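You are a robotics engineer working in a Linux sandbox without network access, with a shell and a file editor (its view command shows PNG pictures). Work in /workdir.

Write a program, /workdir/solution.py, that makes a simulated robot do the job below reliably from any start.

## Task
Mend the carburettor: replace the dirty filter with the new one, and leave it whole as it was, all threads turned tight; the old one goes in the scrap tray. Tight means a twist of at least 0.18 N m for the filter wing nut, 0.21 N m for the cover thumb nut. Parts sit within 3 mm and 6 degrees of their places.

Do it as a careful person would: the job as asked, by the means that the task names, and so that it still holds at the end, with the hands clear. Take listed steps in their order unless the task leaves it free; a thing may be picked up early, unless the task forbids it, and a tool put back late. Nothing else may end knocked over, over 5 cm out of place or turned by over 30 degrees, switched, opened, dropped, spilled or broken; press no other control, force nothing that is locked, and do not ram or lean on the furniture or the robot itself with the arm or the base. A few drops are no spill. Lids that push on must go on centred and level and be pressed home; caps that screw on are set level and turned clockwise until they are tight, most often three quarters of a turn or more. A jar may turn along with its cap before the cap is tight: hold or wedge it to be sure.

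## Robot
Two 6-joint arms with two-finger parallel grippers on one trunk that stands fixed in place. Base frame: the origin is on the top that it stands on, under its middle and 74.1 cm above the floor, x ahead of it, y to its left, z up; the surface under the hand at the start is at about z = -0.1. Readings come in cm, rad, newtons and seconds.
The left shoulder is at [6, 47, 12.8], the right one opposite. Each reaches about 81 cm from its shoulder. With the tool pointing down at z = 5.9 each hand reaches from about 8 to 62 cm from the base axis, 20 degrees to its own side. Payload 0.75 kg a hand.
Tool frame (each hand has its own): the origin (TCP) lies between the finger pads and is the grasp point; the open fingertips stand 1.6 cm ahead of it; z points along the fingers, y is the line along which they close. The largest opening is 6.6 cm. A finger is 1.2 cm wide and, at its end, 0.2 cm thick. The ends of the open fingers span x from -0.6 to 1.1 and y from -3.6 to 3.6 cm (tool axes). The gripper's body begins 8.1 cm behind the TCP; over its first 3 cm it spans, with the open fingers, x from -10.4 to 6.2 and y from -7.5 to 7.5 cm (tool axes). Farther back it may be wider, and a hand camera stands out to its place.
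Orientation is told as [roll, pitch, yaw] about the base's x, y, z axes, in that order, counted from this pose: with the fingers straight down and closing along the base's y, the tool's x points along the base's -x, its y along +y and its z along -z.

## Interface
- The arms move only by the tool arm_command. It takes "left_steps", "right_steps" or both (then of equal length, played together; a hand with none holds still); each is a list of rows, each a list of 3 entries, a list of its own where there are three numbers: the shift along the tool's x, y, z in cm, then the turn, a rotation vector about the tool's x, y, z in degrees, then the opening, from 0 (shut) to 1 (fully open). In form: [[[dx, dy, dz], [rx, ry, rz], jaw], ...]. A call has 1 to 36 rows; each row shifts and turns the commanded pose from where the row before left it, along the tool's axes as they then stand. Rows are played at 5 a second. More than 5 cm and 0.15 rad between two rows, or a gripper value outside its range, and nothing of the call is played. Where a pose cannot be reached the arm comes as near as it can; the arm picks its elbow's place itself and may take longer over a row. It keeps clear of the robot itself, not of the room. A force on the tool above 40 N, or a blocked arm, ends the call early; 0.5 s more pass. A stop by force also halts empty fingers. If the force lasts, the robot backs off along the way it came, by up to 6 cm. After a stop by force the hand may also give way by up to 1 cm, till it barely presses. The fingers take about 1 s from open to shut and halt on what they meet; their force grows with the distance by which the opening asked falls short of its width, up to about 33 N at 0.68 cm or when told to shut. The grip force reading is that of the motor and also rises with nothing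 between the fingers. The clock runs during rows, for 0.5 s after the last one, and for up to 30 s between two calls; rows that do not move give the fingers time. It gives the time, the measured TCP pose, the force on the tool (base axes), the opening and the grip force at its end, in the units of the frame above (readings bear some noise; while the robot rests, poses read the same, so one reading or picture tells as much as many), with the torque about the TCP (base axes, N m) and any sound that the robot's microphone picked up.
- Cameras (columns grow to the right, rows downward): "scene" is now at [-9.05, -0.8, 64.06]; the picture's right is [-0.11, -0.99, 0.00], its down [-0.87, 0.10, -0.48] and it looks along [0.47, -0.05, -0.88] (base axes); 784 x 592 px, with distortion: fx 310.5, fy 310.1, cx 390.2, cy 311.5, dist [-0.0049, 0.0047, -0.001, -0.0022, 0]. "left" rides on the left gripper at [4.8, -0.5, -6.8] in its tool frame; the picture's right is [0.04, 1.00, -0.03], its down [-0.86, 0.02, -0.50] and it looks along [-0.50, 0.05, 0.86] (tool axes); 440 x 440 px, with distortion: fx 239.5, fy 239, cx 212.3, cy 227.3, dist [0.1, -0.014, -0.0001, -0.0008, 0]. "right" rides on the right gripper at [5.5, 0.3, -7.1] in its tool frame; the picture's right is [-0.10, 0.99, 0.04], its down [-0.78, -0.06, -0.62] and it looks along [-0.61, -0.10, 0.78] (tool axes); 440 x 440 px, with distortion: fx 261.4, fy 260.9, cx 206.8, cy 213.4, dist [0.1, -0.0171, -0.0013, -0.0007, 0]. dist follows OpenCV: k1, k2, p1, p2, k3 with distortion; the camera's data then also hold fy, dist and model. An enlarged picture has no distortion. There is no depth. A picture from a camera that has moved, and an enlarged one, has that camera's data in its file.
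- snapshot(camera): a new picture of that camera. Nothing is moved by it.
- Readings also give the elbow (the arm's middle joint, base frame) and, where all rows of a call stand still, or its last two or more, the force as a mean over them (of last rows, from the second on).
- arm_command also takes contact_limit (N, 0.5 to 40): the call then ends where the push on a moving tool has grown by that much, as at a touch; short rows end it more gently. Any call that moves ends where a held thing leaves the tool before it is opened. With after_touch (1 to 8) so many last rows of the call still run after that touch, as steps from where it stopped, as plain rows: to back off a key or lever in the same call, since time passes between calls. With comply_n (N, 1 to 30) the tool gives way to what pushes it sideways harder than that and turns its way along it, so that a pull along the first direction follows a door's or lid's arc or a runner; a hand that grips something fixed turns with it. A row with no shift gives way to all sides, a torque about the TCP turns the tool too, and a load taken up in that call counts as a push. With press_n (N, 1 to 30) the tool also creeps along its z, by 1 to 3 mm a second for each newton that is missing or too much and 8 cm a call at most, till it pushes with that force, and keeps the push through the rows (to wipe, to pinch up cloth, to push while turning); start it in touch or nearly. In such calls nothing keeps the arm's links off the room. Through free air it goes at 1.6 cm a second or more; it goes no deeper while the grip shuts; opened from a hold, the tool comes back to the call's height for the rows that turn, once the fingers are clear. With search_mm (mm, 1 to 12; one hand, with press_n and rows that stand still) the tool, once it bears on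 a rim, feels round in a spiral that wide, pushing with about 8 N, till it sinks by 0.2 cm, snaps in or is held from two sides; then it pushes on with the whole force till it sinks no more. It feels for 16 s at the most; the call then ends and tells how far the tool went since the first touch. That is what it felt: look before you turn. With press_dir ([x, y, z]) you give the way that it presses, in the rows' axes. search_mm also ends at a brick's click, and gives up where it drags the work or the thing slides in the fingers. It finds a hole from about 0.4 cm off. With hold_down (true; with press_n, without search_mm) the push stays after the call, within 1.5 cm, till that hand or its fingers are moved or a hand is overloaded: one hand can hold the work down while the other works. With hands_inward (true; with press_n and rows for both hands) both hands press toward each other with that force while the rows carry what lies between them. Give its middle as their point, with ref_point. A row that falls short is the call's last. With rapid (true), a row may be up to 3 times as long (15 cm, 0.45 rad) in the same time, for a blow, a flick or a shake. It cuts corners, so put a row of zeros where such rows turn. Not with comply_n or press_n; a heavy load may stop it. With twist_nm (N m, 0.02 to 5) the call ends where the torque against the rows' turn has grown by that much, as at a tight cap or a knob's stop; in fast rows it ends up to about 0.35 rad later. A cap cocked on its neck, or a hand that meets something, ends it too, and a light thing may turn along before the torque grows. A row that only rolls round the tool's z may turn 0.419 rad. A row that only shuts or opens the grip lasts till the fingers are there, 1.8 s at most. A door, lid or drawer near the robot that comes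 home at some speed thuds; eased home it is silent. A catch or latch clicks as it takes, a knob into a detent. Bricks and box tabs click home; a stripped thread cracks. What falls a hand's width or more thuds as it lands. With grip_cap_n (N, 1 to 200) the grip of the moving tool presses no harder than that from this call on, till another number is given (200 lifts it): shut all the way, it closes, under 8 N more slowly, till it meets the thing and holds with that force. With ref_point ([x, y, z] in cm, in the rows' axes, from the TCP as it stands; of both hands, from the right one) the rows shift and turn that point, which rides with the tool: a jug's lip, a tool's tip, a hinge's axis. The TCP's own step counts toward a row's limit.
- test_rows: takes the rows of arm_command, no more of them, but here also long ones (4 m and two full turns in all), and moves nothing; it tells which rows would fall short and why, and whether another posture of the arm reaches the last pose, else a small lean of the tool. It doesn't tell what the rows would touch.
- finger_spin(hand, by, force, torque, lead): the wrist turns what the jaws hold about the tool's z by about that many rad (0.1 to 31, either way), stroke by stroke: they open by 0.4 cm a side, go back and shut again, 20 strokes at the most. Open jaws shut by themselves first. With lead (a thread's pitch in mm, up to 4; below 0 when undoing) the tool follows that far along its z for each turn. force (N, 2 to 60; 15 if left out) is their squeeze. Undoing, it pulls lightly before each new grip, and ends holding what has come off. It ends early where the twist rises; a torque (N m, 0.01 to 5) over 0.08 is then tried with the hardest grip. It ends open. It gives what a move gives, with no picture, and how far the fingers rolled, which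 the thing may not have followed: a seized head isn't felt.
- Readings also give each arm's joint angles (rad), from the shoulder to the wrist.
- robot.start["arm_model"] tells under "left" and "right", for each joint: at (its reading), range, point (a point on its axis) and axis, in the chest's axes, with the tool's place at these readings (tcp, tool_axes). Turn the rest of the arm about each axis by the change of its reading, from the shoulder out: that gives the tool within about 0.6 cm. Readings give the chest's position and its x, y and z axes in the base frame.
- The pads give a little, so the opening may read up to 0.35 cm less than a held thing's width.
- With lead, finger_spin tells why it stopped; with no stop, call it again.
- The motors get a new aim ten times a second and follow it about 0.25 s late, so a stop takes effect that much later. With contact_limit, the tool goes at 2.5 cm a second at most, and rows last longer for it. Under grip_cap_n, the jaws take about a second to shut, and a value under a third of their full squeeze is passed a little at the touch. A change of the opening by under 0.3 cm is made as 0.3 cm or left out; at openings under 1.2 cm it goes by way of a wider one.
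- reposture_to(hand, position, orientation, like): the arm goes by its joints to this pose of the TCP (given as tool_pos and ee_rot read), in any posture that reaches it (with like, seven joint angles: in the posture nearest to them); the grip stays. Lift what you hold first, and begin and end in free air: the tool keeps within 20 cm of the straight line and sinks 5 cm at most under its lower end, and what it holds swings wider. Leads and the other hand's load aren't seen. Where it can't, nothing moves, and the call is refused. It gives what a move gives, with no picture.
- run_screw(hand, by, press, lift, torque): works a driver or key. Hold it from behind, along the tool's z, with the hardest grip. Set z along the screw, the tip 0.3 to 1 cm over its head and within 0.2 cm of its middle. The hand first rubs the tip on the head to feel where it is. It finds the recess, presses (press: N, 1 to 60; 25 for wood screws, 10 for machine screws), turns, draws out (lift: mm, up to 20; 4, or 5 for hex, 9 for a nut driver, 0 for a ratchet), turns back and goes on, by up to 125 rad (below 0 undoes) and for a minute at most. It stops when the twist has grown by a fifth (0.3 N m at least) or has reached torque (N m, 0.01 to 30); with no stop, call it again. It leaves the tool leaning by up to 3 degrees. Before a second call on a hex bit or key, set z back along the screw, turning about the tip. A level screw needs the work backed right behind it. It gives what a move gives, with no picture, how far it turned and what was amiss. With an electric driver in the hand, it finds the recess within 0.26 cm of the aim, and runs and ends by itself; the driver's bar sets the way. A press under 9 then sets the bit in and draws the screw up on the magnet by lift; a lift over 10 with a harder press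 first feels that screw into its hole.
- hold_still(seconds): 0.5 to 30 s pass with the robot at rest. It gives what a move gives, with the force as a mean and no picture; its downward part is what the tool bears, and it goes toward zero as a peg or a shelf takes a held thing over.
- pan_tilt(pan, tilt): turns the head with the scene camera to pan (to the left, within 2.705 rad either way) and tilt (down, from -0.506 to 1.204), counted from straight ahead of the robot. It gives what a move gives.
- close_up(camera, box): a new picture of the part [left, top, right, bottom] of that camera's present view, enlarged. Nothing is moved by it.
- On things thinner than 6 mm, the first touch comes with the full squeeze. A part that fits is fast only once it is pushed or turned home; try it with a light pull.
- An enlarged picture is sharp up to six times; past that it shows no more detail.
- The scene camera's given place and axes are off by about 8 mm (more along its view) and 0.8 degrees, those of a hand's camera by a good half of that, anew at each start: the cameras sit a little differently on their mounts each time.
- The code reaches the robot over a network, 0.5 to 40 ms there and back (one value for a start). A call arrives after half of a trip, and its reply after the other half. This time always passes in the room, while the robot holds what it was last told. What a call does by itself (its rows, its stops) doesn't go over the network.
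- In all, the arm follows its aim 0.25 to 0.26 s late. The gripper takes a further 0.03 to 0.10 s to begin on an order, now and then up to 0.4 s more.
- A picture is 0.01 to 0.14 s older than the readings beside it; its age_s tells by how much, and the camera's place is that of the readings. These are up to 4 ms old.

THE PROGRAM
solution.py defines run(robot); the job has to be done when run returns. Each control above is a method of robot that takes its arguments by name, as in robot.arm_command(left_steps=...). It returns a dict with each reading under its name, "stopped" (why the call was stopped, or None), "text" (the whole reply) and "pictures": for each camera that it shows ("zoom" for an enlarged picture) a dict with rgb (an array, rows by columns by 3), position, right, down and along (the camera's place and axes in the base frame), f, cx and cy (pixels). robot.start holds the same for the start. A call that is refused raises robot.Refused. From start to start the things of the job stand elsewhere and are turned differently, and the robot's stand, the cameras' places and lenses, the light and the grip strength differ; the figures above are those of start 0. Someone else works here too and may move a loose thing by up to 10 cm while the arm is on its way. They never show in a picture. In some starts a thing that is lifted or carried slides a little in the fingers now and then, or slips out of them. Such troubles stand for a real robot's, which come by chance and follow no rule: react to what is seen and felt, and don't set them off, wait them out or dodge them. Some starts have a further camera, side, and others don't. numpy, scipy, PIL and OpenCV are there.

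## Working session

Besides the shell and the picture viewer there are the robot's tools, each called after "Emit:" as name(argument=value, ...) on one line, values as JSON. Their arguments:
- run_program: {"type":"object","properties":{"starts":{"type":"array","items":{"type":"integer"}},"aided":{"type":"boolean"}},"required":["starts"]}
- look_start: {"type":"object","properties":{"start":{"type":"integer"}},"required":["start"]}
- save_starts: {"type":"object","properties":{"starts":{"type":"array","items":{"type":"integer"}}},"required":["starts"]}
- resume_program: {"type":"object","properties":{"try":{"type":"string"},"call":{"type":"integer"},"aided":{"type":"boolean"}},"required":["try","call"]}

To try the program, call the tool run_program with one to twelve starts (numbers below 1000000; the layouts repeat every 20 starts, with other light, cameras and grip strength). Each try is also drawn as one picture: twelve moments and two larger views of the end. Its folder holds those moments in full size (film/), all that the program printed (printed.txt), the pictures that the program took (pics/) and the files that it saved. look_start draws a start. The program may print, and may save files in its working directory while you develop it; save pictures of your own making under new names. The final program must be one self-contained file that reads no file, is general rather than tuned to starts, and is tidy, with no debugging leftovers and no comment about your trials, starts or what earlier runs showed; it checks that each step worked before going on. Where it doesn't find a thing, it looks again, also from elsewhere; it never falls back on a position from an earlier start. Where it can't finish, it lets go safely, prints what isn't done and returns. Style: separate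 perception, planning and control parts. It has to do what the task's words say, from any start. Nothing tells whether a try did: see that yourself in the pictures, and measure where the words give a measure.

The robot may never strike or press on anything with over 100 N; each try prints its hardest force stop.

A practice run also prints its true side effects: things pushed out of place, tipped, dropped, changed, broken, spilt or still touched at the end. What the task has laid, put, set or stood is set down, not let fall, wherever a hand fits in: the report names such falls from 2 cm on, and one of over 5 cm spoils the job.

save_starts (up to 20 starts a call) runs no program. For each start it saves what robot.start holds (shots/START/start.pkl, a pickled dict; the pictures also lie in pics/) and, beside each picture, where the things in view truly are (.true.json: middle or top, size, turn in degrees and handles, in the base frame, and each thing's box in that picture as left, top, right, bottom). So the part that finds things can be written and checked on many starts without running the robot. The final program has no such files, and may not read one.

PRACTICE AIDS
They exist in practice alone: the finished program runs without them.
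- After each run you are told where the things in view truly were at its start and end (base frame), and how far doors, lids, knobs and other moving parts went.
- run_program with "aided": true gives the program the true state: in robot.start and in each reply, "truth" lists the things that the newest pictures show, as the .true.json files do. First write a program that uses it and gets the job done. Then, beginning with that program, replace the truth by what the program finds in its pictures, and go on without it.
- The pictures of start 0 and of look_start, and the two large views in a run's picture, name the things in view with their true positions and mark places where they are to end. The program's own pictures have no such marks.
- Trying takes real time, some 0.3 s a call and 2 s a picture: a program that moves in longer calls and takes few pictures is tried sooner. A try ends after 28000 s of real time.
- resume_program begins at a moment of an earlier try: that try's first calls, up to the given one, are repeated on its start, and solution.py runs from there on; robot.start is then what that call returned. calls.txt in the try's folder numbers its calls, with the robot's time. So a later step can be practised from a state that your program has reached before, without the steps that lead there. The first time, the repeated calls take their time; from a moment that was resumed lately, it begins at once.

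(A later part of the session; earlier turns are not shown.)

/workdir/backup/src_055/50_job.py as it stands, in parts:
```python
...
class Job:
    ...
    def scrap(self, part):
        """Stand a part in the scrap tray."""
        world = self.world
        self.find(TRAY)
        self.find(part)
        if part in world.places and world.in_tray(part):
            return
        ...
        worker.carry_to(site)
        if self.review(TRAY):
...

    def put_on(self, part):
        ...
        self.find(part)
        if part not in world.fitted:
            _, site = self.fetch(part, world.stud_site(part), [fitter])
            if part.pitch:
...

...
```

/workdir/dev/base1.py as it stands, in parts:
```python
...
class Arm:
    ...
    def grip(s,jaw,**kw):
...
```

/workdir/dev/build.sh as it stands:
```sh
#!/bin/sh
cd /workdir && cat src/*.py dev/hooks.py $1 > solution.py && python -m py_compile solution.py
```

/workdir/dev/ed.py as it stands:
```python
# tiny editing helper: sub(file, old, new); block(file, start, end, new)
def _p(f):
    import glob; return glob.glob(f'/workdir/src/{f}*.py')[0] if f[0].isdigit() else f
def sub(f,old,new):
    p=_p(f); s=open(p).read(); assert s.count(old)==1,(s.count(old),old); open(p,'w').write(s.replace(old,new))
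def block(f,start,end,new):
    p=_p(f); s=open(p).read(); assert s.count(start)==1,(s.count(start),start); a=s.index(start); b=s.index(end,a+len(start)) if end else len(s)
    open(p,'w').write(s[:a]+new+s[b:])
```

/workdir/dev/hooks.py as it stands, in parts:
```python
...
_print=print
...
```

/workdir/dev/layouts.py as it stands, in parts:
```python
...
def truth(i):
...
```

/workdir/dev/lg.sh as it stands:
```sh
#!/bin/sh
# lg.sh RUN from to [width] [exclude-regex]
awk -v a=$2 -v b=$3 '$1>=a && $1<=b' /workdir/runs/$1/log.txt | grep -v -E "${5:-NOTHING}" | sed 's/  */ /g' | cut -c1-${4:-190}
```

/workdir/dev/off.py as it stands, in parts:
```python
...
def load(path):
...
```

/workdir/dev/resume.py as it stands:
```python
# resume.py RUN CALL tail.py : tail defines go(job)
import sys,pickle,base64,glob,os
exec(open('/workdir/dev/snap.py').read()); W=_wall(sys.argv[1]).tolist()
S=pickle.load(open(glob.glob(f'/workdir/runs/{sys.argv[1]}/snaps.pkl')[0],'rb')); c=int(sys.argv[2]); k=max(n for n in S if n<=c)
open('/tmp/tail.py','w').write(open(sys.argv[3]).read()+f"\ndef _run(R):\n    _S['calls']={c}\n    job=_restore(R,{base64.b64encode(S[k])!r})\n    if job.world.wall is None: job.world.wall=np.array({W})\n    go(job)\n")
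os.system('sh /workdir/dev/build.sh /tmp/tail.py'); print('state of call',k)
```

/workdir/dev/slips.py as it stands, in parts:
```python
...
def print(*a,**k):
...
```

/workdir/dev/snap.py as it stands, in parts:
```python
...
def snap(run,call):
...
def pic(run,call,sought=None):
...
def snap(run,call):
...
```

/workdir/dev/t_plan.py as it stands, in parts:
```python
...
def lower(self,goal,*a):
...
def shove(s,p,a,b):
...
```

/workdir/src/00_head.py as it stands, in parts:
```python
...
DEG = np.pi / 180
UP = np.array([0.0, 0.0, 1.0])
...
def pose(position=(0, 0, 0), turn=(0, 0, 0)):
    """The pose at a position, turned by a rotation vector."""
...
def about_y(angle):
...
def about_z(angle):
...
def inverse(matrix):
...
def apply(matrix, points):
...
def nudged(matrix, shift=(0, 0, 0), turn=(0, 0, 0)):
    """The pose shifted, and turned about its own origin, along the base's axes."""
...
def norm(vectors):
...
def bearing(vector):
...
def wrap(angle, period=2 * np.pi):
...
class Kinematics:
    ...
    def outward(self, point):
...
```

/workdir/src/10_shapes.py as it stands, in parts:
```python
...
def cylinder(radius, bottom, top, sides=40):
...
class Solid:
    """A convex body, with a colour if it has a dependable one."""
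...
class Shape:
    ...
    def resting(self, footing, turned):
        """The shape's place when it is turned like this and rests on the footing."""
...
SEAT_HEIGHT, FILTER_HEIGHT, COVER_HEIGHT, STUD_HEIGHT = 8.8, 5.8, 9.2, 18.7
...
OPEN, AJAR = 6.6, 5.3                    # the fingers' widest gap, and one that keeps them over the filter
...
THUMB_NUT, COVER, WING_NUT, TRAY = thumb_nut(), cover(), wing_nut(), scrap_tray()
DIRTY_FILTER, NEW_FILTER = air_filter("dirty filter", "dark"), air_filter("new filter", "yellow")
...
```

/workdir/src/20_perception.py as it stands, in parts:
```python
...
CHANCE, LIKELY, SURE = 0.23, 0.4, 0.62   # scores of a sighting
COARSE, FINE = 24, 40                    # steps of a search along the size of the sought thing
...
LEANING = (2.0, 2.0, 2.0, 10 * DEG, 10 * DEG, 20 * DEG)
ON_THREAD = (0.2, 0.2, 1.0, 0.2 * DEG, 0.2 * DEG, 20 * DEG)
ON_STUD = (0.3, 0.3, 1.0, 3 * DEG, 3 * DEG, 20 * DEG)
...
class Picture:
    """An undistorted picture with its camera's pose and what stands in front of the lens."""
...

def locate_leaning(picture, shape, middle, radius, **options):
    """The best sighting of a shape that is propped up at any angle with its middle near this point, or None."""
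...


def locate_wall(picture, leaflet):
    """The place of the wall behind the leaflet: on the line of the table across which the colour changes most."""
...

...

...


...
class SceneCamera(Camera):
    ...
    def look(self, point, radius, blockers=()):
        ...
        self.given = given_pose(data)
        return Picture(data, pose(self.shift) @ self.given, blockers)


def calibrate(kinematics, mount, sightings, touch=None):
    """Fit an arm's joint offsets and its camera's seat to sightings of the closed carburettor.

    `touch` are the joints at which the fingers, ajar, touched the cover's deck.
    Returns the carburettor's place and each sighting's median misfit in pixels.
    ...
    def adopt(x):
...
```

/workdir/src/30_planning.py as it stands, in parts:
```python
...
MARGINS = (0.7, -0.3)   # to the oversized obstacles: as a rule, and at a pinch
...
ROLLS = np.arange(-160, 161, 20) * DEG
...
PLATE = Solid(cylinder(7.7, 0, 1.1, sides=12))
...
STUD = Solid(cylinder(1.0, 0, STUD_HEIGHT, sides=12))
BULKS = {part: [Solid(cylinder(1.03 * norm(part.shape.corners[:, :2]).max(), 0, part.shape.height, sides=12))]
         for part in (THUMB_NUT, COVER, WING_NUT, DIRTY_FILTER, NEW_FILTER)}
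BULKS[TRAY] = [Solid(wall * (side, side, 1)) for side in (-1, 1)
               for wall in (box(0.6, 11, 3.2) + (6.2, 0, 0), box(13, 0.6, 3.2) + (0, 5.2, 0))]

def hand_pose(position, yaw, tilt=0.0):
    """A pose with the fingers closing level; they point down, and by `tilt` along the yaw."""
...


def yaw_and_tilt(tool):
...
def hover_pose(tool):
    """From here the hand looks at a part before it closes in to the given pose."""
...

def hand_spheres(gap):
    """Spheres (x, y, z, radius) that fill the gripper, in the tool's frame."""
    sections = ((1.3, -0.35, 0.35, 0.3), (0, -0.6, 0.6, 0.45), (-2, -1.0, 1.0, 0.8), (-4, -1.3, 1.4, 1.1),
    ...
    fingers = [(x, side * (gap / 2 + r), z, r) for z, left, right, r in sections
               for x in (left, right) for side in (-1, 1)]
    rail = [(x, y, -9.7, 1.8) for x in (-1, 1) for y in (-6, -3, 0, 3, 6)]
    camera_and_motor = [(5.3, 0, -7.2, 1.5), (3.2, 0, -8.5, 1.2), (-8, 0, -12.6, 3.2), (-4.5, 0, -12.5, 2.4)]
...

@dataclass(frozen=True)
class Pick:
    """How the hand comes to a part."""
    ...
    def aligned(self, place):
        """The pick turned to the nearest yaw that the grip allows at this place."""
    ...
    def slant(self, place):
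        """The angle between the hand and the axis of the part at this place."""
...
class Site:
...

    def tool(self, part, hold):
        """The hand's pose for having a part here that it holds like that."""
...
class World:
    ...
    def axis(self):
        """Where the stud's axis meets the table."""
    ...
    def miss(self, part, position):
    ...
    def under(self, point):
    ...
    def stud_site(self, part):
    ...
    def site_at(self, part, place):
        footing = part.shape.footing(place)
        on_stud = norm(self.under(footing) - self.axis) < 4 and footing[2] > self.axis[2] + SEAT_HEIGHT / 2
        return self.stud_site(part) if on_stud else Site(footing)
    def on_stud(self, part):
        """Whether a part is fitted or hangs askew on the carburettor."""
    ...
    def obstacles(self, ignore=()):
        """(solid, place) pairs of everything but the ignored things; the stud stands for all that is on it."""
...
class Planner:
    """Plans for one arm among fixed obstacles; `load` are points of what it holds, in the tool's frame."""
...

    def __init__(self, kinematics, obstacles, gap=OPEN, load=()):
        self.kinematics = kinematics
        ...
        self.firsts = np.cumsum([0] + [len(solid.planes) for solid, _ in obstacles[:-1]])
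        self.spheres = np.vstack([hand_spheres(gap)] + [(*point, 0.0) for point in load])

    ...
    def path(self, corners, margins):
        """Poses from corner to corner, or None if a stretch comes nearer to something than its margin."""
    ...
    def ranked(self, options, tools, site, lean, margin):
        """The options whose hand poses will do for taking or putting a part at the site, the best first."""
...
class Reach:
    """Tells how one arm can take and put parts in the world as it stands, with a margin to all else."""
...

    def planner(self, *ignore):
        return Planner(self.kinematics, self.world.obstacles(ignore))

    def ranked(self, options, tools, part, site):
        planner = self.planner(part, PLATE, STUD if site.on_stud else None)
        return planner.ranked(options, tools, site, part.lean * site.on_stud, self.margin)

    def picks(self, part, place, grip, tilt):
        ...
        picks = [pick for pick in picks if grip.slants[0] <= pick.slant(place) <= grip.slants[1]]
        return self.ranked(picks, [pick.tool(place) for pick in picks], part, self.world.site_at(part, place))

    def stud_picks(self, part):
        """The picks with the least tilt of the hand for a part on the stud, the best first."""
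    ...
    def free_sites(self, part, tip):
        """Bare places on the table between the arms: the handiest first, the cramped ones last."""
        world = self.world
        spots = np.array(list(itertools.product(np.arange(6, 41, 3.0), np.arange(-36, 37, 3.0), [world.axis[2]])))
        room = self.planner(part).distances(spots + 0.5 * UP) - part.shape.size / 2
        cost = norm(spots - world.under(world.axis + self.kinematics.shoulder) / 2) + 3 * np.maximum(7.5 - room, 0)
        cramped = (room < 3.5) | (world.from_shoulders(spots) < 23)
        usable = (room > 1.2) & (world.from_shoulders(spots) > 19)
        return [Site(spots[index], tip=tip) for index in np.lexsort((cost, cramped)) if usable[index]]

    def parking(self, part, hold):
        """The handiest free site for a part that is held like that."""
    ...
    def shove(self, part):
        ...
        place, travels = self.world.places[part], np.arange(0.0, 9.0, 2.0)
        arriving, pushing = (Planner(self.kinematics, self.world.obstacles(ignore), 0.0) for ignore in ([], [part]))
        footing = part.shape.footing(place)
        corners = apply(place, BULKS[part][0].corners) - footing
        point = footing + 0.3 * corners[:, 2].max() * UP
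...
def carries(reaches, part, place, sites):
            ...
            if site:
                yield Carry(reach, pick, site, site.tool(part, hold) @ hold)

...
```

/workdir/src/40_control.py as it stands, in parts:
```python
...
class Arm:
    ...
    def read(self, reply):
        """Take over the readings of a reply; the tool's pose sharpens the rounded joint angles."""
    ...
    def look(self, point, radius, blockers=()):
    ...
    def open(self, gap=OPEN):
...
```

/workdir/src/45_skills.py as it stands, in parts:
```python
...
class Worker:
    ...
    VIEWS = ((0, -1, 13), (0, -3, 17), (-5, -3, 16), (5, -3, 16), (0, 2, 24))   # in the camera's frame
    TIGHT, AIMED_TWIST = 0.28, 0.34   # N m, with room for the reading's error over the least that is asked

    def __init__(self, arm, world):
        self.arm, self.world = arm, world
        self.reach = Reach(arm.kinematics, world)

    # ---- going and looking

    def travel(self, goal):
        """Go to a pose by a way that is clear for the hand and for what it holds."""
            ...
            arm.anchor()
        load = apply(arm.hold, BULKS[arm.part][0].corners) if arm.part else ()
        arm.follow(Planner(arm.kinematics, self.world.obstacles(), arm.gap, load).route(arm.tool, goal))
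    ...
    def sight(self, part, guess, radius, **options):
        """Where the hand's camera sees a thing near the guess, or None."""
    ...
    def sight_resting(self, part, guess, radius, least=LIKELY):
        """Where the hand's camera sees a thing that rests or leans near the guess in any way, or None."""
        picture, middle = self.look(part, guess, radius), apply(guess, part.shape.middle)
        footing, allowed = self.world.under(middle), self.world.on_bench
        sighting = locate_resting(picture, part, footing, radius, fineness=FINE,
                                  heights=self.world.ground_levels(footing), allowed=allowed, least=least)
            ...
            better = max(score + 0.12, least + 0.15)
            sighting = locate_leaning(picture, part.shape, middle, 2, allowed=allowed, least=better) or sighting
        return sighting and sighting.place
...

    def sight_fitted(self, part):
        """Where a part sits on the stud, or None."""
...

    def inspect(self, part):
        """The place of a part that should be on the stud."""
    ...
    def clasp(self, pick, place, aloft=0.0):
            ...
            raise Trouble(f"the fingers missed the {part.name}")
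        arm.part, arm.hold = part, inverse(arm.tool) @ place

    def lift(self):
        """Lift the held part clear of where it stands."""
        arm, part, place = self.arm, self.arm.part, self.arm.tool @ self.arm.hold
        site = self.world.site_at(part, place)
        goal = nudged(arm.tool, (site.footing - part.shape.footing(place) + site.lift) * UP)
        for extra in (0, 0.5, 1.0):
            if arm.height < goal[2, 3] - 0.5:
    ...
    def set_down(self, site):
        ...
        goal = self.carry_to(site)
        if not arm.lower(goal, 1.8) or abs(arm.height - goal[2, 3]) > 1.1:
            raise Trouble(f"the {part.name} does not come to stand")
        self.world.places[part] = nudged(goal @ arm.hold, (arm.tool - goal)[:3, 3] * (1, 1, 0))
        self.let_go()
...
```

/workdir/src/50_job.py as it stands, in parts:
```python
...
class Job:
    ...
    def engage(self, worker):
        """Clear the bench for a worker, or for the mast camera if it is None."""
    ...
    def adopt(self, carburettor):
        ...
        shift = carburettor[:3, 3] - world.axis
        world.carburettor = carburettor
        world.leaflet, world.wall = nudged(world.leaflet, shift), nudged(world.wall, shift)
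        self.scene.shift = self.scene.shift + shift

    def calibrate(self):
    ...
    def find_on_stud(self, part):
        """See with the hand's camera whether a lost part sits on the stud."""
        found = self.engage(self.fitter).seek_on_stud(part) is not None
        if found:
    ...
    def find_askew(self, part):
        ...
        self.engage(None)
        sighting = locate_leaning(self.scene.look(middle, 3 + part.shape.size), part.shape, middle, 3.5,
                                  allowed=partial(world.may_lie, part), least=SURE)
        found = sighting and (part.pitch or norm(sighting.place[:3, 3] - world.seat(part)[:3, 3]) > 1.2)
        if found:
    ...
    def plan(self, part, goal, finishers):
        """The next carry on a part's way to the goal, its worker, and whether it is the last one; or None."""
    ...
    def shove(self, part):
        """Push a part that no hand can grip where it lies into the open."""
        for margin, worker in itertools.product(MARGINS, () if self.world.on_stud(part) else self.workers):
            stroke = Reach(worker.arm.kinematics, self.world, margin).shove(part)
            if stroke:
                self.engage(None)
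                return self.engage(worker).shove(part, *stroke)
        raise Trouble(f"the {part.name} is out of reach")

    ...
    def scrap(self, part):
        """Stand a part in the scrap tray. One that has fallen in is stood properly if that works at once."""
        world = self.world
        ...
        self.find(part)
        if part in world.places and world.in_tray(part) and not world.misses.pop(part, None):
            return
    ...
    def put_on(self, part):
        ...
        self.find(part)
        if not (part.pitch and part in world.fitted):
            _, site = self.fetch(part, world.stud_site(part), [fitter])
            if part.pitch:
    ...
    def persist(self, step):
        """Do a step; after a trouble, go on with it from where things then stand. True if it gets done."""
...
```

```bash
cd /workdir && cat > /tmp/e.py <<'E'
exec(open('dev/ed.py').read())
sub('20','''        return Picture(data, pose(self.shift) @ self.given, blockers)
''','''        return Picture(data, pose(self.shift) @ self.given, blockers)

    def grounded(self, place, level):
        """The place stood upright and slid along the line of sight to this level."""
        ray = place[:3, 3] - self.given[:3, 3] - self.shift
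        return pose(place[:3, 3] + ray * (level - place[2, 3]) / ray[2], bearing(place[:, 0]) * UP)
''')
sub('50','''        world.carburettor = carburettor
        world.leaflet, world.wall = nudged(world.leaflet, shift), nudged(world.wall, shift)
        self.scene.shift = self.scene.shift + shift
''','''        world.carburettor, self.scene.shift = carburettor, self.scene.shift + shift
        world.leaflet, world.wall = (self.scene.grounded(nudged(place, shift), world.axis[2])
                                     for place in (world.leaflet, world.wall))
''')
block('20','def locate_leaning','def locate_wall','''def locate_leaning(picture, shape, guess, radius, **options):
    """The best sighting of a shape that is propped up near the guess, as guessed or at any other angle; or None."""
    search = partial(locate, picture, shape, radius=radius, freedom=LEANING,
                     heights=np.linspace(-0.3, 0.3, 5) * shape.size, **options)
    sightings = [search(guess, fineness=FINE)]
    for tip, roll in itertools.product(np.arange(10, 180, 20) * DEG, np.arange(0, shape.period or 1, 90 * DEG)):
        sightings.append(search(pose(apply(guess, shape.middle)) @ about_y(tip) @ about_z(roll) @ pose(-shape.middle)))
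    return max(filter(None, sightings), key=lambda sighting: sighting.score, default=None)


''')
sub('45','''        picture, middle = self.look(part, guess, radius), apply(guess, part.shape.middle)
        footing, allowed = self.world.under(middle), self.world.on_bench
''','''        picture = self.look(part, guess, radius)
        footing, allowed = self.world.under(part.shape.footing(guess)), self.world.on_bench
''')
sub('45','''locate_leaning(picture, part.shape, middle, 2,''','''locate_leaning(picture, part.shape, guess, 2,''')
sub('50','''        sighting = locate_leaning(self.scene.look(middle, 3 + part.shape.size), part.shape, middle, 3.5,
                                  allowed=partial(world.may_lie, part), least=SURE)
''','''        picture = self.scene.look(middle, 3 + part.shape.size)
        sighting = locate_leaning(picture, part.shape, pose(middle - part.shape.middle), 4,
                                  allowed=partial(world.may_lie, part), least=SURE)
''')
block('30','''    def tool(self, part, hold):''','@dataclass\nclass World','''    def place(self, part, hold):
        """The place that a part gets here when it is held like that."""
        if abs(hold[1, 2]) > 0.7:   # held by its ends, it can only be laid down
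            turned = hand_pose((0, 0, 0), self.yaw) @ hold
        else:
            yaw, tilt = yaw_and_tilt(inverse(hold))
            turned = about_z(self.yaw) @ about_y(np.copysign(self.tip, tilt)) @ about_z(-yaw)
        return part.shape.resting(self.footing, turned)

    def tool(self, part, hold):
        """The hand's pose for putting it here. To spare the hand a flat tilt, a nut is left to right itself."""
        excess = abs(yaw_and_tilt(inverse(hold))[1]) - 50 * DEG
        tip = np.clip(excess, 0, 35 * DEG) if part.pitch and self.tip == 0 else self.tip
        return replace(self, tip=tip).place(part, hold) @ inverse(hold)


''')
sub('30','''site.tool(part, hold) @ hold)''','''site.place(part, hold))''')
sub('45','''nudged(goal @ arm.hold, (arm.tool''','''nudged(site.place(part, arm.hold), (arm.tool''')
sub('50','''        for margin, worker in itertools.product(MARGINS, () if self.world.on_stud(part) else self.workers):
            stroke = Reach(worker.arm.kinematics, self.world, margin).shove(part)
            if stroke:
                self.engage(None)
                return self.engage(worker).shove(part, *stroke)
''','''        world = self.world
        for margin, worker in itertools.product(MARGINS, () if world.on_stud(part) else self.workers):
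            stroke = Reach(worker.arm.kinematics, world, margin).shove(part)
            if stroke:
                self.engage(None)
                return self.engage(worker).shove(part, *stroke)
        if part in world.places:   # it may have been mistaken
            world.miss(part, part.shape.footing(world.places[part]))
''')
sub('50','''"""Stand a part in the scrap tray. One that has fallen in is stood properly if that works at once."""''','''"""Stand a part in the scrap tray."""''')
sub('50',''' and not world.misses.pop(part, None):''',''':''')
sub('50','''        if not (part.pitch and part in world.fitted):
            _, site''','''        if part not in world.fitted:
            _, site''')
sub('30','''- self.axis) < 4 and footing[2]''','''- self.axis) < 7 and footing[2]''')
sub('30','''         for part in (THUMB_NUT, COVER, WING_NUT, DIRTY_FILTER, NEW_FILTER)}
''','''         for part in (THUMB_NUT, WING_NUT, DIRTY_FILTER, NEW_FILTER)}
BULKS[COVER] = [Solid(cylinder(radius, 0, height, sides=12)) for radius, height in ((4.43, 7.4), (2.1, COVER_HEIGHT))]
''')
sub('30','''def hand_pose(position''','''def bulk_corners(part, place):
    return apply(place, np.vstack([solid.corners for solid in BULKS[part]]))


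def hand_pose(position''')
sub('30','''apply(place, BULKS[part][0].corners)''','''bulk_corners(part, place)''')
sub('45','''apply(arm.hold, BULKS[arm.part][0].corners)''','''bulk_corners(arm.part, arm.hold)''')
sub('30','''    def ranked(self, options, tools, part, site):
        planner = self.planner(part, PLATE, STUD if site.on_stud else None)
''','''    def ranked(self, options, tools, part, site, beside_stud=False):
        planner = self.planner(part, PLATE, STUD if site.on_stud and not beside_stud else None)
''')
sub('30','''        return self.ranked(picks, [pick.tool(place) for pick in picks], part, self.world.site_at(part, place))
''','''        site, beside_stud = self.world.site_at(part, place), part.pitch and norm((place[:3, 3] - self.world.axis)[:2]) > 1
        return self.ranked(picks, [pick.tool(place) for pick in picks], part, site, beside_stud)
''')
block('45','    def sight_fitted','    def inspect','''    def sight_fitted(self, part, least=0.37):
        """Where a part sits on the stud, or None."""
        seat = self.world.seat(part)
        if part.pitch:
            heights = np.arange(-0.3, STUD_HEIGHT - part.seat + 0.2, 0.12)
            return self.sight(part, seat, 0.2, freedom=ON_THREAD, heights=heights, least=least)
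        return self.sight(part, seat, 0.4, freedom=ON_STUD, heights=np.arange(-0.3, 1.7, 0.15), least=least)

    def seek_on_stud(self, part, **options):
        """Look for a part on the stud, from several sides if need be. Returns its place or None."""
        for pick in self.reach.stud_picks(part)[:9:3]:
            self.travel(hover_pose(pick.tool(self.world.seat(part))))
            place = self.sight_fitted(part, **options)
            if place is not None:
                return place
        return None

''')
sub('50','''seek_on_stud(part) is not None''','''seek_on_stud(part, least=0.46) is not None''')
E
python /tmp/e.py; python dev/lint.py; python - <<'E'
exec(open('/workdir/dev/snap.py').read())
Ws=pickle.load(open('/workdir/dev/worlds.pkl','rb'))
from layouts import truth
for run in sorted(glob.glob('/workdir/runs/04[67]*'))[:20]:
    i=int(run[-3:])%20; j=snap(os.path.basename(run),120); w=j.world; d=np.array(truth(i)['filter cover']['centre'])-13.4*UP-w.axis
    Ws[i]['leaflet']=nudged(j.scene.grounded(w.leaflet,w.axis[2]),d); Ws[i]['wall']=j.scene.grounded(nudged(w.wall,j.scene.shift),w.axis[2])
pickle.dump(Ws,open('/workdir/dev/worlds.pkl','wb'))
p,j=pic('062_start415',341,WING_NUT); w=j.world; g=w.places[WING_NUT]
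s=locate_leaning(p,WING_NUT.shape,g,2,least=.2); print(s and (s.score,apply(s.place,WING_NUT.shape.middle),s.place[:3,2]))
j=snap('062_start419',471); w=j.world; c,k,l=j.plan(WING_NUT,w.stud_site(WING_NUT),[j.fitter]); print(c.pick.tilt/DEG,c.site)
E
python dev/t_plan.py
```

```text
nodoc wing_nut; nodoc run; line 1038 122
2006 lines
(np.float64(0.6344254265569189), array([30.79, 12.21, 18.52]), array([-0.64, -0.32,  0.7 ]))
-45.0 Site(footing=array([24.  , 30.  , -0.88]), lift=3.0, on_stud=False, tip=np.float64(0.0), yaw=np.float64(-2.153097907154152))
0 l:thu0 (-320) l:cov0 l:win0 (-260) r:dir30 l:new0 l:win0 l:cov0 l:thu0 2s
1 l:thu0 (-320) l:cov0 l:win0 (-260) l:dir20 l:new0 l:win0 l:cov0 l:thu0 2s
2 l:thu0 (-320) l:cov0 l:win0 (-244) l:dir20 l:new0 l:win0 l:cov0 l:thu0 2s
3 l:thu0 (-320) l:cov0 l:win0 (-263) l:dir20 l:new0 l:win0 l:cov0 l:thu0 2s
4 l:thu0 (-320) l:cov0 l:win0 (-264) l:dir30 l:new0 l:win0 l:cov0 l:thu0 2s
5 l:thu0 (-320) l:cov0 l:win0 (-258) l:dir30 l:new10 l:win0 l:cov0 l:thu0 2s
6 l:thu0 (-320) l:cov0 l:win0 (-253) l:dir30 l:new10 l:win0 l:cov0 l:thu0 2s
7 l:thu0 (-320) l:cov0 l:win0 (-261) l:dir30 l:new0 l:win0 l:cov0 l:thu0 2s
8 r:thu0 (-320) r:cov10 r:win0 (-200) r:dir10 r:new10 r:win0 r:cov10 r:thu0 2s
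9 l:thu0 (-320) l:cov0 l:win0 (-255) l:dir30 l:new10 l:win0 l:cov0 l:thu0 2s
10 l:thu0 (-320) l:cov0 l:win0 (-248) l:dir0 l:new0 l:win0 l:cov0 l:thu0 2s
11 l:thu0 (-320) l:cov0 l:win0 (-261) l:dir30 l:new0 l:win0 l:cov0 l:thu0 2s
12 l:thu0 (-320) l:cov0 l:win0 (-235) r:dir10 l:new0 l:win0 l:cov0 l:thu0 2s
13 l:thu0 (-320) l:cov0 l:win0 (-250) r:dir20 l:new0 l:win0 l:cov0 l:thu0 2s
14 l:thu0 (-320) l:cov0 l:win0 (-248) l:dir20 l:new0 l:win0 l:cov0 l:thu0 2s
15 l:thu0 (-320) l:cov0 l:win0 (-264) l:dir30 l:new10 l:win0 l:cov0 l:thu0 2s
16 l:thu0 (-320) l:cov0 l:win0 (-260) l:dir30 l:new0 l:win0 l:cov0 l:thu0 2s
17 l:thu0 (-320) l:cov0 l:win0 (-246) r:dir10 r:new20 l:new10 l:win0 l:cov0 l:thu0 2s
18 l:thu0 (-320) l:cov0 l:win0 (-265) l:dir30 l:new0 l:win0 l:cov0 l:thu0 2s
19 l:thu0 (-320) l:cov0 l:win0 (-253) r:dir30 l:new0 l:win0 l:cov0 l:thu0 2s
```

```bash
cd /workdir && python - <<'E'
exec(open('dev/ed.py').read())
sub('30','''        site, beside_stud = self.world.site_at(part, place), part.pitch and norm((place[:3, 3] - self.world.axis)[:2]) > 1
''','''        site = self.world.site_at(part, place)
        beside_stud = part.pitch and norm(place[:2, 3] - self.world.axis[:2]) > 1
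''')
E
for a in "414 336 344" "415 323 331" "419 423 432" "428 148 154"; do set -- $a; grep -E "take_off|put_on" runs/062_start$1/log.txt | awk -v a=$2 -v b=$3 '$1>=a && $1<=b'; done
cat > /tmp/t.py <<'E'
def go(job):
    Job.TRIES=4; job.upset=False; job.busy=None; job.adopt(job.world.carburettor)
    _print(job.persist(partial(job.take_off,WING_NUT))); job.persist(job.withdraw)
E
python dev/resume.py 062_start414 343 /tmp/t.py
```

```text
 343  751 take_off wing nut
 330  575 take_off wing nut
 431  816 put_on wing nut
 153  300 take_off thumb nut
state of call 339
```

Emit:
resume_program(try="062_start414", call=343, aided=true)

```text
start 414: the program ran to its end; ended at 1056 s after 89 calls; force stops 0; side effects: none; picture: runs/063_start414/film.png
truly, at the start (base frame, cm): new filter middle [27.3, 16.9, 2.1], turned -161.0 degrees; filter cover middle [18.8, 12.0, 12.6], turned -88.0 degrees; cover thumb nut middle [18.8, 12.0, 18.1], turned 53.0 degrees; scrap tray top [12.8, -16.4, -0.4], turned -91.0 degrees; leaflet middle [43.9, 24.7, 12.5], turned -96.0 degrees
truly, at the end (base frame, cm): new filter middle [27.3, 16.9, 2.1], turned -161.0 degrees; filter cover middle [23.0, 30.7, 3.8], turned -61.0 degrees; filter wing nut middle [18.4, 13.1, 14.6], turned 43.0 degrees; cover thumb nut middle [6.1, 29.1, 0.7], turned -170.0 degrees; dirty filter middle [18.8, 12.1, 10.9], turned -86.0 degrees; scrap tray top [12.8, -16.4, -0.4], turned -91.0 degrees; leaflet middle [43.9, 24.7, 12.5], turned -96.0 degrees
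False
peak 15 cpu 156 ['365:fingers missed wing nut', '383:fingers missed wing nut', '407:fingers missed wing nut', '423:fingers missed wing nut']
```

```bash
cd /workdir && python dev/resume.py 062_start415 330 /tmp/t.py
```

```text
state of call 326
```

Emit:
resume_program(try="062_start415", call=330, aided=true)

```text
start 415: the program ran to its end; ended at 778 s after 71 calls; force stops 0; side effects: none; picture: runs/064_start415/film.png
truly, at the start (base frame, cm): new filter middle [31.8, -5.3, 2.6], turned -74.0 degrees; filter cover middle [31.4, 12.7, 13.1], turned -87.0 degrees; cover thumb nut middle [31.4, 12.7, 18.5], turned -87.0 degrees; scrap tray top [26.9, -16.8, 0.1], turned -101.0 degrees; scrap tray middle [26.9, -16.8, 1.3], turned -101.0 degrees; leaflet middle [54.3, 22.9, 13.0], turned -86.0 degrees
truly, at the end (base frame, cm): new filter middle [31.8, -5.3, 2.6], turned -74.0 degrees; filter cover middle [26.9, 36.2, 4.3], turned -59.0 degrees; filter wing nut middle [24.5, 23.8, 0.3], turned -33.0 degrees; cover thumb nut middle [12.6, 25.2, 0.5], turned -32.0 degrees; dirty filter middle [31.4, 12.7, 11.4], turned -87.0 degrees; scrap tray top [26.9, -16.8, 0.1], turned -101.0 degrees; leaflet middle [54.3, 22.9, 13.0], turned -86.0 degrees; scrap tray middle [26.9, -16.8, 1.3], turned -101.0 degrees
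False
peak 24 cpu 108 ['366:wing nut does not come to stand', '379:wing nut does not come to stand', '391:wing nut does not come to stand', '393:wing nut slipped']
```

```bash
cd /workdir && sed -i 's/take_off,WING_NUT/take_off,THUMB_NUT/' /tmp/t.py; python dev/resume.py 062_start428 153 /tmp/t.py
```

```text
state of call 151
```

Emit:
resume_program(try="062_start428", call=153, aided=true)

```text
start 428: the program ran to its end; ended at 434 s after 40 calls; force stops 0; side effects: none; picture: runs/065_start428/film.png
truly, at the start (base frame, cm): new filter middle [37.3, -25.4, 2.6], turned -153.0 degrees; filter cover middle [29.7, -1.1, 13.1], turned -96.0 degrees; cover thumb nut middle [29.7, -1.1, 18.6], turned -146.0 degrees; scrap tray top [18.4, -30.8, 0.1], turned -106.0 degrees; scrap tray middle [18.4, -30.8, 1.3], turned -106.0 degrees
truly, at the end (base frame, cm): new filter middle [37.3, -25.4, 2.6], turned -153.0 degrees; filter cover middle [29.7, -1.1, 13.1], turned -96.0 degrees; cover thumb nut middle [18.9, -15.0, 0.5], turned -30.0 degrees; scrap tray top [18.4, -30.8, 0.1], turned -106.0 degrees; scrap tray middle [18.4, -30.8, 1.3], turned -106.0 degrees
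True
peak 16 cpu 74
```

```bash
cd /workdir && sed -i 's/take_off,THUMB_NUT/put_on,WING_NUT/' /tmp/t.py; python dev/resume.py 062_start419 431 /tmp/t.py
```

```text
state of call 427
```

Emit:
resume_program(try="062_start419", call=431, aided=true)

```text
start 419: the program ran to its end; ended at 1095 s after 188 calls; force stops 0; side effects: af nut is still touched; picture: runs/066_start419/film.png
truly, at the start (base frame, cm): new filter middle [19.4, -3.6, 2.2], turned 98.0 degrees; filter cover middle [24.0, 9.4, 12.7], turned -91.0 degrees; cover thumb nut middle [24.0, 9.4, 18.2], turned 120.0 degrees; scrap tray top [16.3, -22.4, -0.3], turned -105.0 degrees; scrap tray middle [16.3, -22.4, 0.9], turned -105.0 degrees; leaflet middle [52.0, 0.4, 12.5], turned -86.0 degrees
truly, at the end (base frame, cm): new filter middle [24.1, 9.3, 11.0], turned 109.0 degrees; filter cover middle [11.4, 23.5, 3.9], turned -104.0 degrees; filter wing nut middle [23.6, 29.3, 0.0], turned 175.0 degrees; cover thumb nut middle [21.7, 50.8, 0.1], turned 167.0 degrees; dirty filter middle [16.4, -21.2, 2.6], turned -136.0 degrees; scrap tray top [16.4, -22.3, -0.3], turned -105.0 degrees; leaflet middle [52.0, 0.4, 12.5], turned -86.0 degrees; scrap tray middle [16.4, -22.3, 0.9], turned -105.0 degrees
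False
peak 24 cpu 67 ['461:wing nut does not come to stand', '483:wing nut does not come to stand', '506:wing nut does not come to stand', '528:wing nut does not come to stand', '551:wing nut does not come to stand', '574:wing nut does not come to stand', '596:wing nut does not come to stand', '619:wing nut does not come to stand']
```

```bash
cd /workdir; X='none$|TRAY|NEW|COVER|DIRTY|THUMB|look_over|put_on|anchor|back_off|take_off|fetch|WING_NUT 0.[45]'; sh dev/lg.sh 066_start419 431 463 230 'none$|TRAY|NEW|COVER|DIRTY|THUMB|look_over|put_on|anchor|back_off|fetch' | cut -c1-200; echo; sh dev/lg.sh 064_start415 330 368 230 "$X" | cut -c1-190; echo; sh dev/lg.sh 063_start414 343 384 230 "$X" | cut -c1-150
```

```text
 431 0 adopt [25.02 10.07 -0.88] yaw 157 lean [0. 0.]
 432 0 locate[2.4s] #432 WING_NUT none <T new f [24.1, 9.3, 11.0] y109 t0> <T cover [11.4, 23.5, 3.9] y-104 t0> <T wing [31.3, 18.8, -0.1] y59 t127> <T thumb [21.7, 50.8, 0.1] y167 t0> <T scrap [16.4,
 432 0 locate[4.4s] #432 WING_NUT 0.67 d [10.6 -5.93 -0.] [31.51 19.51 0.24] yaw 59 lean [43.43 -24.44] v
 432 0 take Pick(wing nut w0.8 y-121 t45)
 435 850 locate[0.4s] #435 WING_NUT none <T leafl [52.0, 0.4, 12.5] y-86 t0> <T dirty [16.4, -21.2, 2.6] y-136 t0>
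 435 850 locate[1.1s] #435 WING_NUT 0.67 d [0.03 0.8 -0.15] [31.44 19.96 0.09] yaw 63 lean [47.13 -20.98] v
 438 856 . settle (1) | l [6.8 9.82 1.92] y-116 t 44.8 F [1.2 0.3 -1.6] M -0.09 gap 6.59
 442 859 . lower (4) True | l [6.75 9.78 1.11] y-116 t 45.2 F [-0.4 5.9 12.9] M -0.23 gap 6.59
 444 861 . shut (1) | l [6.68 9.79 1.2] y-116 t 45.3 F [-1.6 1.9 4.8] M 0.06 gap 0.78 <T wing [31.4, 18.9, 0.0] y62 t90>
 445 863 set_down Site[27. 30. -0.88] tip 90 y-39 <T wing [31.5, 19.0, 2.8] y63 t90>
 447 869 locate[0.0s] #447 WING_NUT none <T wing [26.5, 29.2, 4.1] y140 t90>
 461 879 . lower (14) True | l [2.04 19.33 1.06] y-39 t -0.0 F [-2.8 2. 14.8] M 0.05 gap 0.78 foot [1.75 19.21 0.88] <T wing [26.5, 29.3, 0.1] y139 t90>
 461 879 !! set_down Trouble the wing nut does not come to stand

 330 0 adopt [31.23 12.45 -0.12] yaw 86 lean [0. 0.]
 331 0 locate[2.4s] #331 WING_NUT none <T new f [31.8, -5.3, 2.6] y-74 t0> <T cover [26.7, 36.0, 4.3] y-60 t0> <T thumb [18.1, 27.1, 0.5] y146 t0> <T dirty [31.4, 12.7, 11.4] y-87 t0> <T lea
 331 0 find_on_stud wing nut
 333 599 locate[0.4s] #333 WING_NUT none <T wing [30.9, 12.5, 18.4] y98 t44>
 337 604 find_askew wing nut
 339 611 locate[2.3s] #339 WING_NUT 0.75 d [0.28 -0.64 3.76] [31.08 11.82 17.5] yaw -90 lean [-37.8 -7.23]
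 339 611 take Pick(wing nut w1.42 y12 t45)
 341 647 locate[2.7s] #341 WING_NUT 0.60 d [0.23 0.65 0.41] [31.32 12.47 17.91] yaw -82 lean [-39.96 -18.88]
 341 647 take Pick(wing nut w1.42 y27 t45)
 343 668 locate[2.7s] #343 WING_NUT 0.72 d [-0.04 0.02 0.1] [31.27 12.48 18.01] yaw -80 lean [-38.66 -20.81]
 349 692 . settle (4) | l [-0.27 -0.21 19.95] y30 t 45.0 F [0.6 -3.5 1.5] M -0.01 gap 6.56
 357 698 . lower (8) False | l [-0.26 -0.25 18.01] y30 t 44.8 F [0.3 -1.7 2.6] M 0.01 gap 6.56
 358 699 . shut (1) | l [-0.3 -0.26 17.89] y30 t 44.8 F [0.5 -2.8 2.6] M 0.00 gap 1.38 <T wing [31.5, 12.7, 17.2] y50 t3>
 359 701 park <T wing [31.5, 12.6, 19.3] y50 t3>
 359 701 set_down Site[9. 21. -0.12] y-83
 362 711 locate[0.0s] #362 WING_NUT none <T wing [8.7, 21.4, 2.3] y-55 t49>
 366 715 . lower (4) True | l [-22.43 9.03 1.55] y-83 t -1.2 F [-0.2 7. 23.2] M -0.10 gap 1.39 foot [-22.29 8.56 1.4] <T wing [8.7, 21.6, 0.9] y-56 t42>
 366 715 !! set_down Trouble the wing nut does not come to stand

 343 0 adopt [19.23 11.57 -0.55] yaw -173 lean [0. 0.]
 344 0 locate[1.7s] #344 WING_NUT none <T new f [27.3, 16.9, 2.1] y-161 t0> <T cover [23.0, 30.7, 3.8] y-61 t0> <T wing [18.2, 13.8, 14.6] y40 t0> <T 
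 344 0 find_on_stud wing nut
 346 777 locate[0.3s] #346 WING_NUT none <T scrap [12.8, -16.4, 0.8] y-91 t0>
 350 783 find_askew wing nut
 352 790 locate[4.6s] #352 WING_NUT 0.73 d [-0.17 1.58 0.05] [19.06 13.14 13.25] yaw 40 lean [-0.47 0.11]
 352 790 locate[2.0s] #352 WING_NUT 0.71 d [0.05 1.62 -0.1] [19.13 13.18 13.12] yaw -140 lean [-0.83 -0.33]
 352 790 take Pick(wing nut w1.42 y-117 t0)
 354 827 locate[1.1s] #354 WING_NUT 0.71 d [-0.4 0.15 0.77] [18.66 13.29 14.02] yaw -141 lean [0.98 1.35]
 354 827 locate[0.4s] #354 WING_NUT 0.62 d [-0.19 0.2 0.84] [18.72 13.34 14.1] yaw -141 lean [-1.92 -0.84]
 354 827 locate[0.4s] #354 WING_NUT 0.69 d [-0.27 0.13 0.72] [18.64 13.27 13.98] yaw 39 lean [1.67 1.42]
 354 827 locate[0.7s] #354 WING_NUT 0.62 d [-0.01 0.07 -0.29] [18.62 13.21 14.54] yaw 36 lean [-15.7 -20.58] v
 354 827 locate[0.7s] #354 WING_NUT 0.65 d [-0.27 0.11 -0.27] [18.64 13.25 14.66] yaw 43 lean [-4.34 -5.53] v
 354 827 locate[0.7s] #354 WING_NUT 0.63 d [-0.23 0.15 -0.13] [18.67 13.3 14.8] yaw 34 lean [0.77 -2.97] v
 354 827 take Pick(wing nut w1.42 y16 t0)
 357 850 locate[1.3s] #357 WING_NUT 0.76 d [0.12 0.03 -0.07] [18.78 13.32 13.95] yaw 39 lean [-1.99 -0.85]
 357 850 locate[0.6s] #357 WING_NUT 0.77 d [0.26 0.01 -0.09] [18.79 13.32 13.95] yaw -141 lean [-2.26 -1.03]
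 357 850 locate[0.6s] #357 WING_NUT 0.74 d [0.25 0.01 -0.07] [18.78 13.32 13.97] yaw 39 lean [-1.74 -0.9]
 357 850 locate[0.7s] #357 WING_NUT 0.63 d [0.69 -0.01 -0.6] [18.72 13.29 14.82] yaw -138 lean [38. 15.74] v
 357 850 locate[0.8s] #357 WING_NUT 0.68 d [0.62 0.02 -1.16] [18.87 13.33 14.45] yaw -142 lean [26.05 8.53] v
 357 850 locate[0.9s] #357 WING_NUT 0.71 d [0.25 -0. -1.01] [18.78 13.31 14.7] yaw -148 lean [5.63 6.2] v
 357 850 locate[0.9s] #357 WING_NUT 0.71 d [0.21 -0.01 -0.91] [18.74 13.3 14.8] yaw 35 lean [1.99 -0.87] v
 364 871 . settle (5) | l [-0.48 1.7 15.29] y17 t -0.1 F [-1. -0.1 -0.8] M 0.09 gap 6.55
 365 877 . shut (1) | l [-0.22 1.03 15.25] y17 t -0.1 F [3.5 -11.1 -8.2] M 0.04 gap 2.93 <T wing [18.2, 13.6, 14.6] y41 t0> <T dirty [18.8, 11.9, 10.9
 365 877 !! clasp Trouble the fingers missed the wing nut
 374 888 locate[2.0s] #374 WING_NUT 0.65 d [-0.02 -0.54 -0.02] [18.77 12.78 13.93] yaw -138 lean [-2.21 -1.11]
 374 888 take Pick(wing nut w1.42 y17 t0)
 376 903 locate[1.3s] #376 WING_NUT 0.75 d [-0.05 -0.21 0.07] [18.74 13.11 14.02] yaw 40 lean [-1.14 0.12]
 376 903 locate[0.6s] #376 WING_NUT 0.77 d [0.15 -0.18 0.02] [18.76 13.12 13.98] yaw -139 lean [-1.85 -0.43]
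 376 903 locate[0.6s] #376 WING_NUT 0.60 d [0.32 -0.24 -0.11] [18.93 13.06 13.85] yaw -133 lean [-9.36 5.08]
 376 903 locate[0.6s] #376 WING_NUT 0.61 d [0.67 -0.06 -0.33] [19.01 13.24 13.73] yaw -137 lean [-11.35 -8.04]
 376 903 locate[0.7s] #376 WING_NUT 0.63 d [0.5 -0.21 -0.27] [18.61 13.09 15.08] yaw -134 lean [42.03 19.18] v
 376 903 locate[0.8s] #376 WING_NUT 0.69 d [0.51 -0.17 -1.03] [18.85 13.13 14.5] yaw -140 lean [26.94 8.02] v
 376 903 locate[0.8s] #376 WING_NUT 0.74 d [0.18 -0.18 -0.98] [18.79 13.12 14.65] yaw -144 lean [7.65 3.69] v
 376 903 locate[0.8s] #376 WING_NUT 0.73 d [0.12 -0.19 -0.82] [18.73 13.11 14.81] yaw 36 lean [1.78 -1.97] v
 382 924 . settle (4) | l [-0.52 1.57 15.33] y18 t -0.5 F [0.6 1.3 0.2] M -0.04 gap 6.60 <T dirty [18.8, 12.0, 10.9] y-86 t0>
 383 929 . shut (1) | l [-0.2 0.64 15.32] y18 t -0.2 F [4.7 -12.9 -6.9] M -0.12 gap 2.16 <T wing [18.4, 13.1, 14.6] y42 t0>
 383 929 !! clasp Trouble the fingers missed the wing nut
```

```bash
cd /workdir && cat > /tmp/e.py <<'E'
exec(open('dev/ed.py').read())
sub('30','''def hand_spheres(gap):
    """Spheres (x, y, z, radius) that fill the gripper, in the tool's frame."""''','''def hand_spheres(gaps):
    """Spheres (x, y, z, radius) in the tool's frame that fill the gripper, with the fingers at each of these gaps."""''')
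sub('30','''for x in (left, right) for side in (-1, 1)]
    rail''','''for x in (left, right) for side in (-1, 1) for gap in np.atleast_1d(gaps)]
    rail''')
sub('30','''obstacles, gap=OPEN, load=()):''','''obstacles, gaps=OPEN, load=()):''')
sub('30','''[hand_spheres(gap)]''','''[hand_spheres(gaps)]''')
block('30','    def planner(self, *ignore):','    def stud_picks','''    def planner(self, *ignore, gaps=OPEN):
        return Planner(self.kinematics, self.world.obstacles(ignore), gaps)

    def ranked(self, options, tools, part, site, gaps=OPEN, beside_stud=False):
        planner = self.planner(part, PLATE, STUD if site.on_stud and not beside_stud else None, gaps=gaps)
        return planner.ranked(options, tools, site, part.lean * site.on_stud, self.margin)

    def picks(self, part, place, grip, tilt):
        """The picks with this grip and tilt that will do, the best first."""
        yaws = self.kinematics.outward(place[:3, 3]) + ROLLS
        picks = [Pick(part, grip, yaw, tilt).aligned(place) for yaw in yaws]
        picks = {round(wrap(pick.yaw), 3): pick for pick in picks}.values()
        picks = [pick for pick in picks if grip.slants[0] <= pick.slant(place) <= grip.slants[1]]
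        beside_stud = part.pitch and norm(place[:2, 3] - self.world.axis[:2]) > 1
        return self.ranked(picks, [pick.tool(place) for pick in picks], part, self.world.site_at(part, place),
                           (OPEN, grip.width), beside_stud)

''')
sub('30','''        arriving, pushing = (Planner(self.kinematics, self.world.obstacles(ignore), 0.0) for ignore in ([], [part]))
''','''        arriving, pushing = self.planner(gaps=0.0), self.planner(part, gaps=0.0)
''')
sub('45','''        self.reach = Reach(arm.kinematics, world)
''','''        self.reach = Reach(arm.kinematics, world)
        self.leeway = self.LEEWAY
''')
sub('45','''over the least that is asked
''','''over the least that is asked
    LEEWAY = 1.1   # how far from the expected height a part may come to stand
''')
sub('45','''        arm.part, arm.hold = part, inverse(arm.tool) @ place

    def lift''','''        arm.part, arm.hold, self.leeway = part, inverse(arm.tool) @ place, self.LEEWAY

    def lift''')
sub('45','''        if not arm.lower(goal, 1.8) or abs(arm.height - goal[2, 3]) > 1.1:
''','''        if not arm.lower(goal, self.leeway + 0.7) or abs(arm.height - goal[2, 3]) > self.leeway:
            self.leeway += self.LEEWAY   # unless something is seen in the way, it has turned in the fingers
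''')
E
python /tmp/e.py; python dev/lint.py; python dev/t_plan.py | cut -c1-100 | awk '{printf "%s | ", $0} END {print ""}' | sed 's/l:thu0//g; s/l:win0//g; s/l:cov0//g; s/  */ /g'; cat > /tmp/t.py <<'E'
def go(job):
    Job.TRIES=4; job.upset=False; job.busy=None; job.adopt(job.world.carburettor)
    _print(job.persist(partial(job.take_off,WING_NUT))); job.persist(job.withdraw)
E
python dev/resume.py 062_start414 343 /tmp/t.py
```

```text
nodoc wing_nut; nodoc run; 2010 lines
0 (-320) (-260) r:dir30 l:new0 2s | 1 (-320) (-260) l:dir20 l:new0 2s | 2 (-320) (-244) l:dir20 l:new0 2s | 3 (-320) (-263) l:dir20 l:new0 2s | 4 (-320) (-264) l:dir30 l:new0 2s | 5 (-320) (-258) l:dir30 l:new10 2s | 6 (-320) (-253) l:dir30 l:new10 2s | 7 (-320) (-261) l:dir30 l:new0 2s | 8 r:thu0 (-320) r:cov10 r:win0 (-200) r:dir10 r:new10 r:win0 r:cov10 r:thu0 1s | 9 (-320) (-255) l:dir30 l:new10 2s | 10 (-320) (-248) l:dir0 l:new0 2s | 11 (-320) (-261) l:dir30 l:new0 2s | 12 (-320) (-235) r:dir10 l:new0 2s | 13 (-320) (-250) r:dir20 l:new0 2s | 14 (-320) (-248) l:dir20 l:new0 2s | 15 (-320) (-264) l:dir30 l:new10 2s | 16 (-320) (-260) l:dir30 l:new0 2s | 17 (-320) (-246) r:dir10 r:new20 l:new10 2s | 18 (-320) (-265) l:dir30 l:new0 2s | 19 (-320) (-253) r:dir30 l:new0 2s | 
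state of call 339
```

Emit:
resume_program(try="062_start414", call=343, aided=true)

```text
start 414: the program ran to its end; ended at 2663 s after 187 calls; force stops 0; side effects: none; picture: runs/067_start414/film.png
truly, at the start (base frame, cm): new filter middle [27.3, 16.9, 2.1], turned -161.0 degrees; filter cover middle [18.8, 12.0, 12.6], turned -88.0 degrees; cover thumb nut middle [18.8, 12.0, 18.1], turned 53.0 degrees; scrap tray top [12.8, -16.4, -0.4], turned -91.0 degrees; leaflet middle [43.9, 24.7, 12.5], turned -96.0 degrees
truly, at the end (base frame, cm): new filter middle [27.3, 16.9, 2.1], turned -161.0 degrees; filter cover middle [23.0, 30.7, 3.8], turned -61.0 degrees; filter wing nut middle [18.2, 13.8, 14.6], turned 40.0 degrees; cover thumb nut middle [6.1, 29.1, 0.7], turned -170.0 degrees; dirty filter middle [18.8, 12.0, 10.9], turned -88.0 degrees; scrap tray top [12.8, -16.4, -0.4], turned -91.0 degrees; leaflet middle [43.9, 24.7, 12.5], turned -96.0 degrees
True
peak 17 cpu 1379 ['352:wing nut is out of reach']
```

```bash
cd /workdir && sed -i 's/take_off,WING_NUT/put_on,WING_NUT/' /tmp/t.py; python dev/resume.py 062_start419 431 /tmp/t.py
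```

```text
state of call 427
```

Emit:
resume_program(try="062_start419", call=431, aided=true)

```text
start 419: the program ran to its end; ended at 1268 s after 257 calls; force stops 0; side effects: none; picture: runs/068_start419/film.png
truly, at the start (base frame, cm): new filter middle [19.4, -3.6, 2.2], turned 98.0 degrees; filter cover middle [24.0, 9.4, 12.7], turned -91.0 degrees; cover thumb nut middle [24.0, 9.4, 18.2], turned 120.0 degrees; scrap tray top [16.3, -22.4, -0.3], turned -105.0 degrees; scrap tray middle [16.3, -22.4, 0.9], turned -105.0 degrees; leaflet middle [52.0, 0.4, 12.5], turned -86.0 degrees
truly, at the end (base frame, cm): new filter middle [24.1, 9.3, 11.0], turned 109.0 degrees; filter cover middle [11.4, 23.5, 3.9], turned -104.0 degrees; filter wing nut middle [24.0, 9.4, 14.7], turned 112.0 degrees; cover thumb nut middle [21.7, 50.8, 0.1], turned 167.0 degrees; dirty filter middle [16.4, -21.2, 2.6], turned -136.0 degrees; scrap tray middle [16.4, -22.3, 0.9], turned -105.0 degrees
The wing nut is tight: it bore a twist of 0.41 N m.
True
peak 22 cpu 58 ['460:wing nut does not come to stand']
```

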